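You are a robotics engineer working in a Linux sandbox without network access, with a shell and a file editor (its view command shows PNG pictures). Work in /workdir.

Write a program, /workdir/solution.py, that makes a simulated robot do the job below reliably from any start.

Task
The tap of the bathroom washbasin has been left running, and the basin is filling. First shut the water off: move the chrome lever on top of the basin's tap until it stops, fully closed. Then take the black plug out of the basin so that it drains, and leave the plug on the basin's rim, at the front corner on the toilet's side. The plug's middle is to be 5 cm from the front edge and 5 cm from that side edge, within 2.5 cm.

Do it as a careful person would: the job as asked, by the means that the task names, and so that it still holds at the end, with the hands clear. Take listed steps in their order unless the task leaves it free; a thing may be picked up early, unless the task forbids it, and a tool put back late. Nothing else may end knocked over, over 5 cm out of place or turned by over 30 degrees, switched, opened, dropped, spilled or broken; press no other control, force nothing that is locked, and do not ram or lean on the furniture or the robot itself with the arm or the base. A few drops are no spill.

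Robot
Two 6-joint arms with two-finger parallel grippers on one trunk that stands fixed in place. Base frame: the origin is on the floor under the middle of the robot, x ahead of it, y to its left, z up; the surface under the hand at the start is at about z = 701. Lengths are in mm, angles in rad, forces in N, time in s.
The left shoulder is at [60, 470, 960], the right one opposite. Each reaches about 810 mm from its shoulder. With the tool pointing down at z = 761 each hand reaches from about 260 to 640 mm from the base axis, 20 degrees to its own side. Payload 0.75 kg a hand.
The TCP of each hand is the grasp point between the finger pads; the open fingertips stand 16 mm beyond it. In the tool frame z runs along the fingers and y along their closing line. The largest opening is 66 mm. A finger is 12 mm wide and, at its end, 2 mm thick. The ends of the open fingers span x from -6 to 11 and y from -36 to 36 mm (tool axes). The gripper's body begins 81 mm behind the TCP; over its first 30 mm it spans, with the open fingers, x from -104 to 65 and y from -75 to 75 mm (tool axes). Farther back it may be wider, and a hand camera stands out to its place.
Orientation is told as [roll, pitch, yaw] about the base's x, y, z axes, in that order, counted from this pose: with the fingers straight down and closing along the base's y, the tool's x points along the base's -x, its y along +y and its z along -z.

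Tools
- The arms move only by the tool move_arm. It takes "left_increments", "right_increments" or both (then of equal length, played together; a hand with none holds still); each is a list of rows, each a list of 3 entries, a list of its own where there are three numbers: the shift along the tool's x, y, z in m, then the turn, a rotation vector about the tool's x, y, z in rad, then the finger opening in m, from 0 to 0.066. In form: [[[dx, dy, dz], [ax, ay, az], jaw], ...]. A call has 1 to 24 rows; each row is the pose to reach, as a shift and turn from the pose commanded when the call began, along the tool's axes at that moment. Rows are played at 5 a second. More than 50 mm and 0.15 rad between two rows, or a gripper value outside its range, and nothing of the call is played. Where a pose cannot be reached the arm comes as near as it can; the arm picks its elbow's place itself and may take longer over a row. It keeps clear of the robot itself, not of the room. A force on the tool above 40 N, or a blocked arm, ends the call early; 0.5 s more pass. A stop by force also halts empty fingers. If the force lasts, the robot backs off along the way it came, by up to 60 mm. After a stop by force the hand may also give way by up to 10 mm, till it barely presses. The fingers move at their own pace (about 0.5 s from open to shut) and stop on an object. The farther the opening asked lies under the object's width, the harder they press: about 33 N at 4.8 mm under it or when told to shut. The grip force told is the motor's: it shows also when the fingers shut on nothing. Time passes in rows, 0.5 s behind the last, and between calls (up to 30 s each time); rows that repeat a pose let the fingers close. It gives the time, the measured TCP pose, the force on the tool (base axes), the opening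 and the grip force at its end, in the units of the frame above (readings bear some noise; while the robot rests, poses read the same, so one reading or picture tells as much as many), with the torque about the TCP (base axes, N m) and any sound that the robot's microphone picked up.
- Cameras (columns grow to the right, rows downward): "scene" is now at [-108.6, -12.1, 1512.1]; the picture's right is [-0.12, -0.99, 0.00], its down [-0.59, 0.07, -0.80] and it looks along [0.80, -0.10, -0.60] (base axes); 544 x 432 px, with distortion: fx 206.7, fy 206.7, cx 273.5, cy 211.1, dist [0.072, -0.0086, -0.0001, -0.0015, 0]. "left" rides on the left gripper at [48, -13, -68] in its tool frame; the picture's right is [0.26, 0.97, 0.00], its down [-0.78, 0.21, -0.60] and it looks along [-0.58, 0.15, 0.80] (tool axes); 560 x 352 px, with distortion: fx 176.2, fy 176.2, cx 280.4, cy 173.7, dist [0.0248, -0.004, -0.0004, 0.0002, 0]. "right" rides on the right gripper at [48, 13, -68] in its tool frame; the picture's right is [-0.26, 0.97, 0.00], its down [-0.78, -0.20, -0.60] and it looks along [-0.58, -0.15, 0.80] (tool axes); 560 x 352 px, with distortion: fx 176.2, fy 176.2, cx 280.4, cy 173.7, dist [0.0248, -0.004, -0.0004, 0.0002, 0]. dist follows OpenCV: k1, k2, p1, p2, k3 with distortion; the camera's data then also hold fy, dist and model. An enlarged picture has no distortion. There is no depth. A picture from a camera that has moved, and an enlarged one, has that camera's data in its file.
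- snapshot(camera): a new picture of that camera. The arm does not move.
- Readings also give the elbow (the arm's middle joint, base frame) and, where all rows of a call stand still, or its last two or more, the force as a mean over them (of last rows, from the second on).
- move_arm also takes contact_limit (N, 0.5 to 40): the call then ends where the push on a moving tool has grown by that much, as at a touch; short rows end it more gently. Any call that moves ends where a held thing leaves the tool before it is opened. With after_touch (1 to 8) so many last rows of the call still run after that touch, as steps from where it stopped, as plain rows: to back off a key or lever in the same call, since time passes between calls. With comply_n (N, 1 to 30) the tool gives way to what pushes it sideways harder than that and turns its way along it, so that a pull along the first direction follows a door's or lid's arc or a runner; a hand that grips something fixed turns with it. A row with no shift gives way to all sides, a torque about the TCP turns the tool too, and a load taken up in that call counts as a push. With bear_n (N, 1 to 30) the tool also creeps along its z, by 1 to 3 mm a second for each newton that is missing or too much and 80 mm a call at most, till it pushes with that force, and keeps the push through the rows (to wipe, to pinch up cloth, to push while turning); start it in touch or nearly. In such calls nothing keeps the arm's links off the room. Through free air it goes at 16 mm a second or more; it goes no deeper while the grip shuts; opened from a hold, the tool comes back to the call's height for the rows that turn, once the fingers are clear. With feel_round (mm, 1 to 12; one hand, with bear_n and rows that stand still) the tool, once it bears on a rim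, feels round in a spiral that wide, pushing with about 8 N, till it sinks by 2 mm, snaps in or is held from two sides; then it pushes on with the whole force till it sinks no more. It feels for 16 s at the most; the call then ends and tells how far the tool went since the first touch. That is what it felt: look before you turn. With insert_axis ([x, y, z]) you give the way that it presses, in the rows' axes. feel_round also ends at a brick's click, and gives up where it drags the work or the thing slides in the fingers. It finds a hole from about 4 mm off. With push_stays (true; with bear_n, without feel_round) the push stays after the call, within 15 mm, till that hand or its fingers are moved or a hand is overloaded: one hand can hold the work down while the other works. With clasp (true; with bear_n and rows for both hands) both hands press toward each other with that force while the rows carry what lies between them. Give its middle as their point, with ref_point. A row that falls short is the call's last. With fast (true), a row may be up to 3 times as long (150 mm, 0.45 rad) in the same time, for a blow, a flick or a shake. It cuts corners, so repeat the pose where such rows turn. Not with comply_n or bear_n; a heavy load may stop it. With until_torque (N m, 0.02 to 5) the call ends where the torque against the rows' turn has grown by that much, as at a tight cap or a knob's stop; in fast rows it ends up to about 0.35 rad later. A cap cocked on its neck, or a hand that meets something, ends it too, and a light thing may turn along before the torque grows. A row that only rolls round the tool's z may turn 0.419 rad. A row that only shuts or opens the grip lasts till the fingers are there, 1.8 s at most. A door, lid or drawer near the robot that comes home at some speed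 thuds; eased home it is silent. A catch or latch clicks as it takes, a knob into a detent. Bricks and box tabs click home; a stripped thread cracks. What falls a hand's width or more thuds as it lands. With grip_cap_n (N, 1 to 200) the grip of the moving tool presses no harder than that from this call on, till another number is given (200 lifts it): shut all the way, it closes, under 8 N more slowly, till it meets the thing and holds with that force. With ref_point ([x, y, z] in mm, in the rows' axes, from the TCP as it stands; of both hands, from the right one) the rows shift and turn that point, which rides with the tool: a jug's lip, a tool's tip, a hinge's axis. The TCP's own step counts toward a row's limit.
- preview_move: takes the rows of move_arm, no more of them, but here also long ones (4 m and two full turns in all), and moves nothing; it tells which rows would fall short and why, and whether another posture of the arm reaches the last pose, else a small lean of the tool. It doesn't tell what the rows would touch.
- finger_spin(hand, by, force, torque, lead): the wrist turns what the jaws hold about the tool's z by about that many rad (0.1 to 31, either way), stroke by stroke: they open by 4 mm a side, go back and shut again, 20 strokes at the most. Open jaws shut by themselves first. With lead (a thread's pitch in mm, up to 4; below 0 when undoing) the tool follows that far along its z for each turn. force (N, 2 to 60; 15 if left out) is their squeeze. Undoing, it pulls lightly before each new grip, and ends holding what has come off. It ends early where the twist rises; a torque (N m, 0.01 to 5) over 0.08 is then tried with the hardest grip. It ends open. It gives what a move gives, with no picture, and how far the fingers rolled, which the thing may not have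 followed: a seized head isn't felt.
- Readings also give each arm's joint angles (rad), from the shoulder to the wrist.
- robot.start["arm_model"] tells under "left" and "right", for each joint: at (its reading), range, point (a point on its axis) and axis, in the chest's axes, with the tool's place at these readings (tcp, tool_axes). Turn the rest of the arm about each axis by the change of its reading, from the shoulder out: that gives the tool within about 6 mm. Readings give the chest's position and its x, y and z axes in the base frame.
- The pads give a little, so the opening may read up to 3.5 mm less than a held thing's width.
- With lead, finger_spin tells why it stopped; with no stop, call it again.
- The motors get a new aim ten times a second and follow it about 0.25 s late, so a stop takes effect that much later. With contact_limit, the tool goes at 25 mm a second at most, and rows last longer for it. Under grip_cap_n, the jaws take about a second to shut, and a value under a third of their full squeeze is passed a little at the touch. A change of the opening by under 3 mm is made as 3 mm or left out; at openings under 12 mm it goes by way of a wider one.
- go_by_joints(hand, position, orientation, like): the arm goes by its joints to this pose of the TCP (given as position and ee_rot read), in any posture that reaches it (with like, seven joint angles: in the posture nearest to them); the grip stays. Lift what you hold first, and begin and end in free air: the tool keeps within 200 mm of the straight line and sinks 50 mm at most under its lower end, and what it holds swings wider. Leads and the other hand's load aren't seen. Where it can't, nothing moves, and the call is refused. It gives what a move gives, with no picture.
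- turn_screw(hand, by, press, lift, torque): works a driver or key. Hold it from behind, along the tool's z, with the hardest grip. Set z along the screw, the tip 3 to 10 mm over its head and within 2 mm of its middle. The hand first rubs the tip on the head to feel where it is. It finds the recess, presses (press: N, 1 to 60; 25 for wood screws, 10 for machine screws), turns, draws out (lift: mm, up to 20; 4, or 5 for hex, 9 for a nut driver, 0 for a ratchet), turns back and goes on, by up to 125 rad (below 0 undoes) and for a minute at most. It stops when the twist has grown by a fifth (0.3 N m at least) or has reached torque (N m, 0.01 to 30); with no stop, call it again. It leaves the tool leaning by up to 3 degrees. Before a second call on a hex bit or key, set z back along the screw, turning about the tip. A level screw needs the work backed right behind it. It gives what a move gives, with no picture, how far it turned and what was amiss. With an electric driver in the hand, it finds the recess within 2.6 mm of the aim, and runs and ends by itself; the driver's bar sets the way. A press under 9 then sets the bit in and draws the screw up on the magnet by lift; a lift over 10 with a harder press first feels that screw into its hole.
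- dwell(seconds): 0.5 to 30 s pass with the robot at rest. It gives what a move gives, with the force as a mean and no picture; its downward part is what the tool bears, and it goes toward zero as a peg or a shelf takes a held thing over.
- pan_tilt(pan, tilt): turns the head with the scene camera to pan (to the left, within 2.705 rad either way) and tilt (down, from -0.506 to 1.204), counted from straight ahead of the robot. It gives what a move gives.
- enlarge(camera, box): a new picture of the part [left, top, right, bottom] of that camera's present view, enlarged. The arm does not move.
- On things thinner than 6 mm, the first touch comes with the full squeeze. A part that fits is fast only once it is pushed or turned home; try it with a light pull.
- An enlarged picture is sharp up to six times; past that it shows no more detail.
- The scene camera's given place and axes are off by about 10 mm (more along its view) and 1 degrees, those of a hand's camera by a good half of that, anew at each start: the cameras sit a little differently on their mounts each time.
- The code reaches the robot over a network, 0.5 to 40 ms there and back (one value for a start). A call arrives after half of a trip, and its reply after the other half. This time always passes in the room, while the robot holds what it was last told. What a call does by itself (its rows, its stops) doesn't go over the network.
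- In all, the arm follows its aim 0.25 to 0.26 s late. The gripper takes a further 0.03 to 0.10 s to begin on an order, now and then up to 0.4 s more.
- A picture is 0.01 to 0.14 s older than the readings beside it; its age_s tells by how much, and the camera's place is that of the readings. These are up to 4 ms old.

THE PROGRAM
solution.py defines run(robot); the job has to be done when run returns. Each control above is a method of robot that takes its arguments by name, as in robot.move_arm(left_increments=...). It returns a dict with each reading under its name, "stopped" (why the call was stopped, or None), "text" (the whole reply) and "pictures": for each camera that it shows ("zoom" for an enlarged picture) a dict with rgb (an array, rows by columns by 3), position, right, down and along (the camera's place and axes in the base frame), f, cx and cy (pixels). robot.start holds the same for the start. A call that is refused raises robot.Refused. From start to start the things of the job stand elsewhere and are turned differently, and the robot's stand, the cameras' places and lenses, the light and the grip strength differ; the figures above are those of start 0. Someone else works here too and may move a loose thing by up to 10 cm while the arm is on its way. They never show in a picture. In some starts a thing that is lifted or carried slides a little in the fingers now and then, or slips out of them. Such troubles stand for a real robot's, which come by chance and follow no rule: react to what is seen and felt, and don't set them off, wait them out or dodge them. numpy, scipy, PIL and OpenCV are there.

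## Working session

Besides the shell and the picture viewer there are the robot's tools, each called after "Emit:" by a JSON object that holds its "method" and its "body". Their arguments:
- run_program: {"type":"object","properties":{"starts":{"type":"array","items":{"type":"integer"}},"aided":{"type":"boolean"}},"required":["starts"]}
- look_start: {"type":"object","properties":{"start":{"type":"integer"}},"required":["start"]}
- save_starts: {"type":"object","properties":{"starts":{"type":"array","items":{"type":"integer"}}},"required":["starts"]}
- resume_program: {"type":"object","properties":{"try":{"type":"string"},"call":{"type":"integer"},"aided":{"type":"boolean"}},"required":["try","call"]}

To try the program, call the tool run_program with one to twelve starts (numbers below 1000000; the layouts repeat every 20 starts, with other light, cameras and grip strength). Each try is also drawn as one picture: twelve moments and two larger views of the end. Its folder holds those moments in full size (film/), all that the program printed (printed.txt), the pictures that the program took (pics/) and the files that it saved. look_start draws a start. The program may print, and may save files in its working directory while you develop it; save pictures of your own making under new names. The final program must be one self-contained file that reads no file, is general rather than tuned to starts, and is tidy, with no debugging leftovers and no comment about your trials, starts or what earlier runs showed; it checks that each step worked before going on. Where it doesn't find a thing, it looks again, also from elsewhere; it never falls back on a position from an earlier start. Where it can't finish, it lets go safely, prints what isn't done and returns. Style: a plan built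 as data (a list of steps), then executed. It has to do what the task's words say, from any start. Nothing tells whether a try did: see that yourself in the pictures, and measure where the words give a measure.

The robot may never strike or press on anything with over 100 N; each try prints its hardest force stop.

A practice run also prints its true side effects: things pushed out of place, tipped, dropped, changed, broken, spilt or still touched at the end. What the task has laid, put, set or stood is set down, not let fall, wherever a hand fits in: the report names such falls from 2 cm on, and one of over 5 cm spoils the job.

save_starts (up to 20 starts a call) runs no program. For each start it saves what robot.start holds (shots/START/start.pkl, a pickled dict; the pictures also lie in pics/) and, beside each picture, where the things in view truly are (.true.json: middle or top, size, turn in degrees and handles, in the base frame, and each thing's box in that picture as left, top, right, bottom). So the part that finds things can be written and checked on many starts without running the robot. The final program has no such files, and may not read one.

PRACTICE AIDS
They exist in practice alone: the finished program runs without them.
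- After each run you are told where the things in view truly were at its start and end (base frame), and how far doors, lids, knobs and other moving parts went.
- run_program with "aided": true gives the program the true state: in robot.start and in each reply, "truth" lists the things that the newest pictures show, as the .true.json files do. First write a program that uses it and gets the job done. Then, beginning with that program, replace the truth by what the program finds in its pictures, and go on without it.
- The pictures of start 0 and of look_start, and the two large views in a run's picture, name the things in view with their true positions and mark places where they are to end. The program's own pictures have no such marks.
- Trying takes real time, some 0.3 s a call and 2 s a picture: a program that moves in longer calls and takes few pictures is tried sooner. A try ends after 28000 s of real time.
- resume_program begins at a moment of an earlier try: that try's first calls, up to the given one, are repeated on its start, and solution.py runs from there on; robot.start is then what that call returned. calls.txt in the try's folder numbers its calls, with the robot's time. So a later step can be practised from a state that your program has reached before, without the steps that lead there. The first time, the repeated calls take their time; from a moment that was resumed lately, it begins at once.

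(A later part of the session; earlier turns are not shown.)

Emit:
{"method": "run_program", "body": {"starts": [81012,81013,81014,81015,81016,81017,81018,81019,432102,432108,432110,432118]}}

```text
start 81012: the program ran to its end; ended at 59 s after 44 calls; force stops 0; side effects: none; picture: runs/029_start81012/film.png
truly, at the start (base frame, mm): bathroom basin lever middle [578.0, -180.0, 991.0], turned to 20.0 degrees (shut 0.0, open 22.0); plug middle [406.0, -197.0, 714.0], turned 1.0 degrees; vanity unit middle [447.0, -180.0, 420.0], turned -90.0 degrees
truly, at the end (base frame, mm): bathroom basin lever middle [573.0, -180.0, 986.0], turned to -0.0 degrees (shut 0.0, open 22.0); plug middle [275.0, 76.0, 853.0], turned -29.0 degrees; vanity unit middle [447.0, -180.0, 420.0], turned -90.0 degrees; medicine cabinet right door middle [479.0, 463.0, 1524.0], turned to 0.0 degrees (shut 0.0, open 105.0)
truly, parts that move: bathroom basin lever turns from 0 (shut) to 22 (open) degrees: 20 at the start, -0 to 20 on the way, -0 at the end; medicine cabinet right door turns from 0 (shut) to 105 (open) degrees: 0 at the start, 0 to 0 on the way, 0 at the end; right vanity unit door turns from 0 (shut) to 108 (open) degrees: 0 at the start, 0 to 0 on the way, 0 at the end; left vanity unit door turns from 0 (shut) to 108 (open) degrees: 0 at the start, 0 to 0 on the way, 0 at the end
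Done: the water is off, the basin has drained and the plug is on the rim.

start 81013: the program ran to its end; ended at 55 s after 42 calls; force stops 0; side effects: none; picture: runs/029_start81013/film.png
truly, at the start (base frame, mm): bathroom basin lever middle [578.0, -180.0, 991.0], turned to 20.0 degrees (shut 0.0, open 22.0); plug middle [409.0, -166.0, 714.0], turned 88.0 degrees; vanity unit middle [447.0, -180.0, 420.0], turned -90.0 degrees; medicine cabinet right door middle [479.0, 463.0, 1524.0], turned to 0.0 degrees (shut 0.0, open 105.0)
truly, at the end (base frame, mm): bathroom basin lever middle [573.0, -180.0, 986.0], turned to -0.0 degrees (shut 0.0, open 22.0); plug middle [273.0, 77.0, 853.0], turned 103.0 degrees; vanity unit middle [447.0, -180.0, 420.0], turned -90.0 degrees; medicine cabinet right door middle [479.0, 463.0, 1524.0], turned to 0.0 degrees (shut 0.0, open 105.0)
truly, parts that move: bathroom basin lever turns from 0 (shut) to 22 (open) degrees: 20 at the start, -0 to 20 on the way, -0 at the end; medicine cabinet right door turns from 0 (shut) to 105 (open) degrees: 0 at the start, 0 to 0 on the way, 0 at the end; left vanity unit door turns from 0 (shut) to 108 (open) degrees: 0 at the start, 0 to 0 on the way, 0 at the end; right vanity unit door turns from 0 (shut) to 108 (open) degrees: 0 at the start, 0 to 0 on the way, 0 at the end
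Done: the water is off, the basin has drained and the plug is on the rim.

start 81014: the program ran to its end; ended at 61 s after 43 calls; force stops 0; side effects: none; picture: runs/029_start81014/film.png
truly, at the start (base frame, mm): bathroom basin lever middle [578.0, -180.0, 991.0], turned to 20.0 degrees (shut 0.0, open 22.0); plug middle [421.0, -180.0, 714.0], turned 0.0 degrees; vanity unit middle [447.0, -180.0, 420.0], turned -90.0 degrees
truly, at the end (base frame, mm): bathroom basin lever middle [573.0, -180.0, 986.0], turned to -0.0 degrees (shut 0.0, open 22.0); plug middle [273.0, 74.0, 853.0], turned -15.0 degrees; vanity unit middle [447.0, -180.0, 420.0], turned -90.0 degrees; medicine cabinet right door middle [479.0, 463.0, 1524.0], turned to 0.0 degrees (shut 0.0, open 105.0)
truly, parts that move: bathroom basin lever turns from 0 (shut) to 22 (open) degrees: 20 at the start, -0 to 20 on the way, -0 at the end; medicine cabinet right door turns from 0 (shut) to 105 (open) degrees: 0 at the start, 0 to 0 on the way, 0 at the end; left vanity unit door turns from 0 (shut) to 108 (open) degrees: 0 at the start, 0 to 0 on the way, 0 at the end; right vanity unit door turns from 0 (shut) to 108 (open) degrees: 0 at the start, 0 to 0 on the way, 0 at the end
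Done: the water is off, the basin has drained and the plug is on the rim.

start 81015: the program ran to its end; ended at 58 s after 44 calls; force stops 0; side effects: none; picture: runs/029_start81015/film.png
truly, at the start (base frame, mm): bathroom basin lever middle [628.0, -230.0, 991.0], turned to 20.0 degrees (shut 0.0, open 22.0); plug middle [477.0, -238.0, 714.0], turned -90.0 degrees; vanity unit middle [497.0, -230.0, 420.0], turned -90.0 degrees; bathroom light switch middle [194.0, -699.0, 1204.0], turned to 50.0 degrees (shut 0.0, open 50.0); medicine cabinet right door middle [529.0, 413.0, 1524.0], turned to 0.0 degrees (shut 0.0, open 105.0)
truly, at the end (base frame, mm): bathroom basin lever middle [623.0, -230.0, 986.0], turned to -0.0 degrees (shut 0.0, open 22.0); plug middle [327.0, 27.0, 853.0], turned -104.0 degrees; vanity unit middle [497.0, -230.0, 420.0], turned -90.0 degrees; medicine cabinet right door middle [529.0, 413.0, 1524.0], turned to 0.0 degrees (shut 0.0, open 105.0)
truly, parts that move: bathroom basin lever turns from 0 (shut) to 22 (open) degrees: 20 at the start, -0 to 20 on the way, -0 at the end; bathroom light switch turns from 0 (shut) to 50 (open) degrees: 50 at the start, 50 to 50 on the way, 50 at the end; medicine cabinet right door turns from 0 (shut) to 105 (open) degrees: 0 at the start, 0 to 0 on the way, 0 at the end; right vanity unit door turns from 0 (shut) to 108 (open) degrees: 0 at the start, 0 to 0 on the way, 0 at the end; left vanity unit door turns from 0 (shut) to 108 (open) degrees: 0 at the start, 0 to 0 on the way, 0 at the end
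Done: the water is off, the basin has drained and the plug is on the rim.

start 81016: the program ran to its end; ended at 62 s after 45 calls; force stops 0; side effects: none; picture: runs/029_start81016/film.png
truly, at the start (base frame, mm): bathroom basin lever middle [628.0, -180.0, 991.0], turned to 20.0 degrees (shut 0.0, open 22.0); plug middle [471.0, -180.0, 714.0], turned 0.0 degrees; vanity unit middle [497.0, -180.0, 420.0], turned -90.0 degrees
truly, at the end (base frame, mm): bathroom basin lever middle [623.0, -180.0, 986.0], turned to -0.0 degrees (shut 0.0, open 22.0); plug middle [325.0, 78.0, 853.0], turned -21.0 degrees; vanity unit middle [497.0, -180.0, 420.0], turned -90.0 degrees
truly, parts that move: bathroom basin lever turns from 0 (shut) to 22 (open) degrees: 20 at the start, -0 to 20 on the way, -0 at the end; left vanity unit door turns from 0 (shut) to 108 (open) degrees: 0 at the start, 0 to 0 on the way, 0 at the end; right vanity unit door turns from 0 (shut) to 108 (open) degrees: 0 at the start, 0 to 0 on the way, 0 at the end
Done: the water is off, the basin has drained and the plug is on the rim.

start 81017: the program ran to its end; ended at 58 s after 43 calls; force stops 0; side effects: none; picture: runs/029_start81017/film.png
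truly, at the start (base frame, mm): bathroom basin lever middle [628.0, -230.0, 991.0], turned to 20.0 degrees (shut 0.0, open 22.0); plug middle [471.0, -230.0, 714.0], turned 0.0 degrees; vanity unit middle [497.0, -230.0, 420.0], turned -90.0 degrees; medicine cabinet right door middle [529.0, 413.0, 1524.0], turned to 0.0 degrees (shut 0.0, open 105.0)
truly, at the end (base frame, mm): bathroom basin lever middle [623.0, -230.0, 986.0], turned to -0.0 degrees (shut 0.0, open 22.0); plug middle [324.0, 24.0, 853.0], turned -13.0 degrees; vanity unit middle [497.0, -230.0, 420.0], turned -90.0 degrees; medicine cabinet right door middle [529.0, 413.0, 1524.0], turned to 0.0 degrees (shut 0.0, open 105.0)
truly, parts that move: bathroom basin lever turns from 0 (shut) to 22 (open) degrees: 20 at the start, -0 to 20 on the way, -0 at the end; medicine cabinet right door turns from 0 (shut) to 105 (open) degrees: 0 at the start, 0 to 0 on the way, 0 at the end; left vanity unit door turns from 0 (shut) to 108 (open) degrees: 0 at the start, 0 to 0 on the way, 0 at the end; right vanity unit door turns from 0 (shut) to 108 (open) degrees: 0 at the start, 0 to 0 on the way, 0 at the end
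Done: the water is off, the basin has drained and the plug is on the rim.

start 81018: the program ran to its end; ended at 92 s after 67 calls; force stops 0; side effects: none; picture: runs/029_start81018/film.png
truly, at the start (base frame, mm): bathroom basin lever middle [578.0, -180.0, 991.0], turned to 20.0 degrees (shut 0.0, open 22.0); plug middle [439.0, -188.0, 714.0], turned 84.0 degrees; vanity unit middle [447.0, -180.0, 420.0], turned -90.0 degrees; medicine cabinet right door middle [479.0, 463.0, 1524.0], turned to 0.0 degrees (shut 0.0, open 105.0)
truly, at the end (base frame, mm): bathroom basin lever middle [573.0, -180.0, 986.0], turned to -0.0 degrees (shut 0.0, open 22.0); plug middle [273.0, 71.0, 853.0], turned 68.0 degrees; vanity unit middle [447.0, -180.0, 420.0], turned -90.0 degrees; medicine cabinet right door middle [479.0, 463.0, 1524.0], turned to 0.0 degrees (shut 0.0, open 105.0)
truly, parts that move: bathroom basin lever turns from 0 (shut) to 22 (open) degrees: 20 at the start, -0 to 20 on the way, -0 at the end; medicine cabinet right door turns from 0 (shut) to 105 (open) degrees: 0 at the start, 0 to 0 on the way, 0 at the end; right vanity unit door turns from 0 (shut) to 108 (open) degrees: 0 at the start, 0 to 0 on the way, 0 at the end; left vanity unit door turns from 0 (shut) to 108 (open) degrees: 0 at the start, 0 to 0 on the way, 0 at the end
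Could not leave the plug on the rim's corner: the plug has to be taken anew for that.
Done: the water is off, the basin has drained and the plug is on the rim.

start 81019: the program ran to its end; ended at 61 s after 44 calls; force stops 0; side effects: none; picture: runs/029_start81019/film.png
truly, at the start (base frame, mm): bathroom basin lever middle [578.0, -180.0, 991.0], turned to 20.0 degrees (shut 0.0, open 22.0); plug middle [421.0, -180.0, 714.0], turned 0.0 degrees; vanity unit middle [447.0, -180.0, 420.0], turned -90.0 degrees
truly, at the end (base frame, mm): bathroom basin lever middle [573.0, -180.0, 986.0], turned to -0.0 degrees (shut 0.0, open 22.0); plug middle [276.0, 76.0, 853.0], turned -15.0 degrees; vanity unit middle [447.0, -180.0, 420.0], turned -90.0 degrees; medicine cabinet right door middle [479.0, 463.0, 1524.0], turned to 0.0 degrees (shut 0.0, open 105.0)
truly, parts that move: bathroom basin lever turns from 0 (shut) to 22 (open) degrees: 20 at the start, -0 to 20 on the way, -0 at the end; medicine cabinet right door turns from 0 (shut) to 105 (open) degrees: 0 at the start, 0 to 0 on the way, 0 at the end; left vanity unit door turns from 0 (shut) to 108 (open) degrees: 0 at the start, 0 to 0 on the way, 0 at the end; right vanity unit door turns from 0 (shut) to 108 (open) degrees: 0 at the start, 0 to 0 on the way, 0 at the end
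Done: the water is off, the basin has drained and the plug is on the rim.

start 432102: the program ran to its end; ended at 74 s after 51 calls; force stops 0; side effects: none; picture: runs/029_start432102/film.png
truly, at the start (base frame, mm): bathroom basin lever middle [628.0, -230.0, 991.0], turned to 20.0 degrees (shut 0.0, open 22.0); plug middle [486.0, -242.0, 714.0], turned 89.0 degrees; vanity unit middle [497.0, -230.0, 420.0], turned -90.0 degrees; medicine cabinet right door middle [529.0, 413.0, 1524.0], turned to 0.0 degrees (shut 0.0, open 105.0)
truly, at the end (base frame, mm): bathroom basin lever middle [623.0, -230.0, 986.0], turned to -0.0 degrees (shut 0.0, open 22.0); plug middle [324.0, 25.0, 853.0], turned -178.0 degrees; vanity unit middle [497.0, -230.0, 420.0], turned -90.0 degrees; medicine cabinet right door middle [529.0, 413.0, 1524.0], turned to 0.0 degrees (shut 0.0, open 105.0)
truly, parts that move: bathroom basin lever turns from 0 (shut) to 22 (open) degrees: 20 at the start, -0 to 20 on the way, -0 at the end; medicine cabinet right door turns from 0 (shut) to 105 (open) degrees: 0 at the start, 0 to 0 on the way, 0 at the end; right vanity unit door turns from 0 (shut) to 108 (open) degrees: 0 at the start, 0 to 0 on the way, 0 at the end; left vanity unit door turns from 0 (shut) to 108 (open) degrees: 0 at the start, 0 to 0 on the way, 0 at the end
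Could not take the plug out: the plug is no longer where it was.
Done: the water is off, the basin has drained and the plug is on the rim.

start 432108: the program ran to its end; ended at 68 s after 51 calls; force stops 0; side effects: none; picture: runs/029_start432108/film.png
truly, at the start (base frame, mm): bathroom basin lever middle [678.0, -230.0, 991.0], turned to 20.0 degrees (shut 0.0, open 22.0); plug middle [511.0, -218.0, 714.0], turned 88.0 degrees; vanity unit middle [547.0, -230.0, 420.0], turned -90.0 degrees
truly, at the end (base frame, mm): bathroom basin lever middle [673.0, -230.0, 986.0], turned to -0.0 degrees (shut 0.0, open 22.0); plug middle [374.0, 21.0, 853.0], turned 92.0 degrees; vanity unit middle [547.0, -230.0, 420.0], turned -90.0 degrees
truly, parts that move: bathroom basin lever turns from 0 (shut) to 22 (open) degrees: 20 at the start, -0 to 20 on the way, -0 at the end; left vanity unit door turns from 0 (shut) to 108 (open) degrees: 0 at the start, 0 to 0 on the way, 0 at the end; right vanity unit door turns from 0 (shut) to 108 (open) degrees: 0 at the start, 0 to 0 on the way, 0 at the end
Could not take the plug out: the plug is no longer where it was.
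Done: the water is off, the basin has drained and the plug is on the rim.

start 432110: the program ran to its end; ended at 59 s after 44 calls; force stops 0; side effects: none; picture: runs/029_start432110/film.png
truly, at the start (base frame, mm): bathroom basin lever middle [678.0, -180.0, 991.0], turned to 20.0 degrees (shut 0.0, open 22.0); plug middle [521.0, -180.0, 714.0], turned 0.0 degrees; vanity unit middle [547.0, -180.0, 420.0], turned -90.0 degrees
truly, at the end (base frame, mm): bathroom basin lever middle [673.0, -180.0, 986.0], turned to -0.0 degrees (shut 0.0, open 22.0); plug middle [374.0, 72.0, 853.0], turned -15.0 degrees; vanity unit middle [547.0, -180.0, 420.0], turned -90.0 degrees
truly, parts that move: bathroom basin lever turns from 0 (shut) to 22 (open) degrees: 20 at the start, -0 to 20 on the way, -0 at the end; left vanity unit door turns from 0 (shut) to 108 (open) degrees: 0 at the start, 0 to 0 on the way, 0 at the end; right vanity unit door turns from 0 (shut) to 108 (open) degrees: 0 at the start, 0 to 0 on the way, 0 at the end
Done: the water is off, the basin has drained and the plug is on the rim.

start 432118: the program ran to its end; ended at 90 s after 66 calls; force stops 0; side effects: none; picture: runs/029_start432118/film.png
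truly, at the start (base frame, mm): bathroom basin lever middle [578.0, -180.0, 991.0], turned to 20.0 degrees (shut 0.0, open 22.0); plug middle [439.0, -188.0, 714.0], turned 84.0 degrees; vanity unit middle [447.0, -180.0, 420.0], turned -90.0 degrees; medicine cabinet right door middle [479.0, 463.0, 1524.0], turned to 0.0 degrees (shut 0.0, open 105.0)
truly, at the end (base frame, mm): bathroom basin lever middle [573.0, -180.0, 986.0], turned to -0.0 degrees (shut 0.0, open 22.0); plug middle [274.0, 73.0, 853.0], turned 70.0 degrees; vanity unit middle [447.0, -180.0, 420.0], turned -90.0 degrees; medicine cabinet right door middle [479.0, 463.0, 1524.0], turned to 0.0 degrees (shut 0.0, open 105.0)
truly, parts that move: bathroom basin lever turns from 0 (shut) to 22 (open) degrees: 20 at the start, -0 to 20 on the way, -0 at the end; medicine cabinet right door turns from 0 (shut) to 105 (open) degrees: 0 at the start, 0 to 0 on the way, 0 at the end; right vanity unit door turns from 0 (shut) to 108 (open) degrees: 0 at the start, 0 to 0 on the way, 0 at the end; left vanity unit door turns from 0 (shut) to 108 (open) degrees: 0 at the start, 0 to 0 on the way, 0 at the end
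Could not leave the plug on the rim's corner: the plug has to be taken anew for that.
Done: the water is off, the basin has drained and the plug is on the rim.
```

View /workdir/runs/028_start81002/film.png

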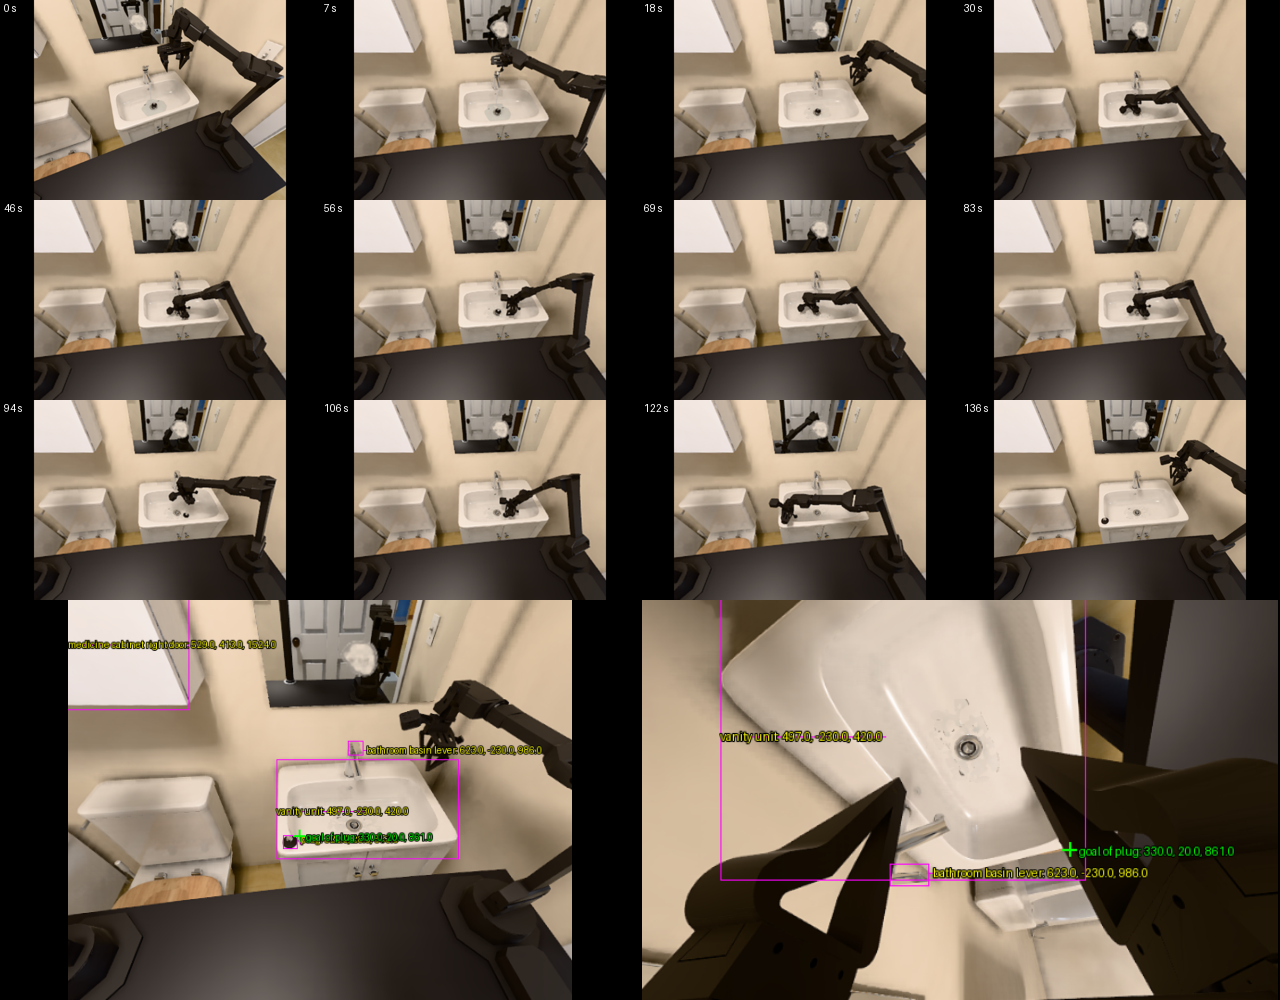

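```bash
cd /workdir && cmp solution.py main.py && cmp solution.py runs/029_start432118/solution.py && echo same; grep -l "no longer" runs/02[89]_*/printed.txt | wc -l; grep -l "anew" runs/02[89]_*/printed.txt | wc -l; grep -l -E "slipped|Not done" runs/02[89]_*/printed.txt | wc -l
```

```text
same
4
4
0
```

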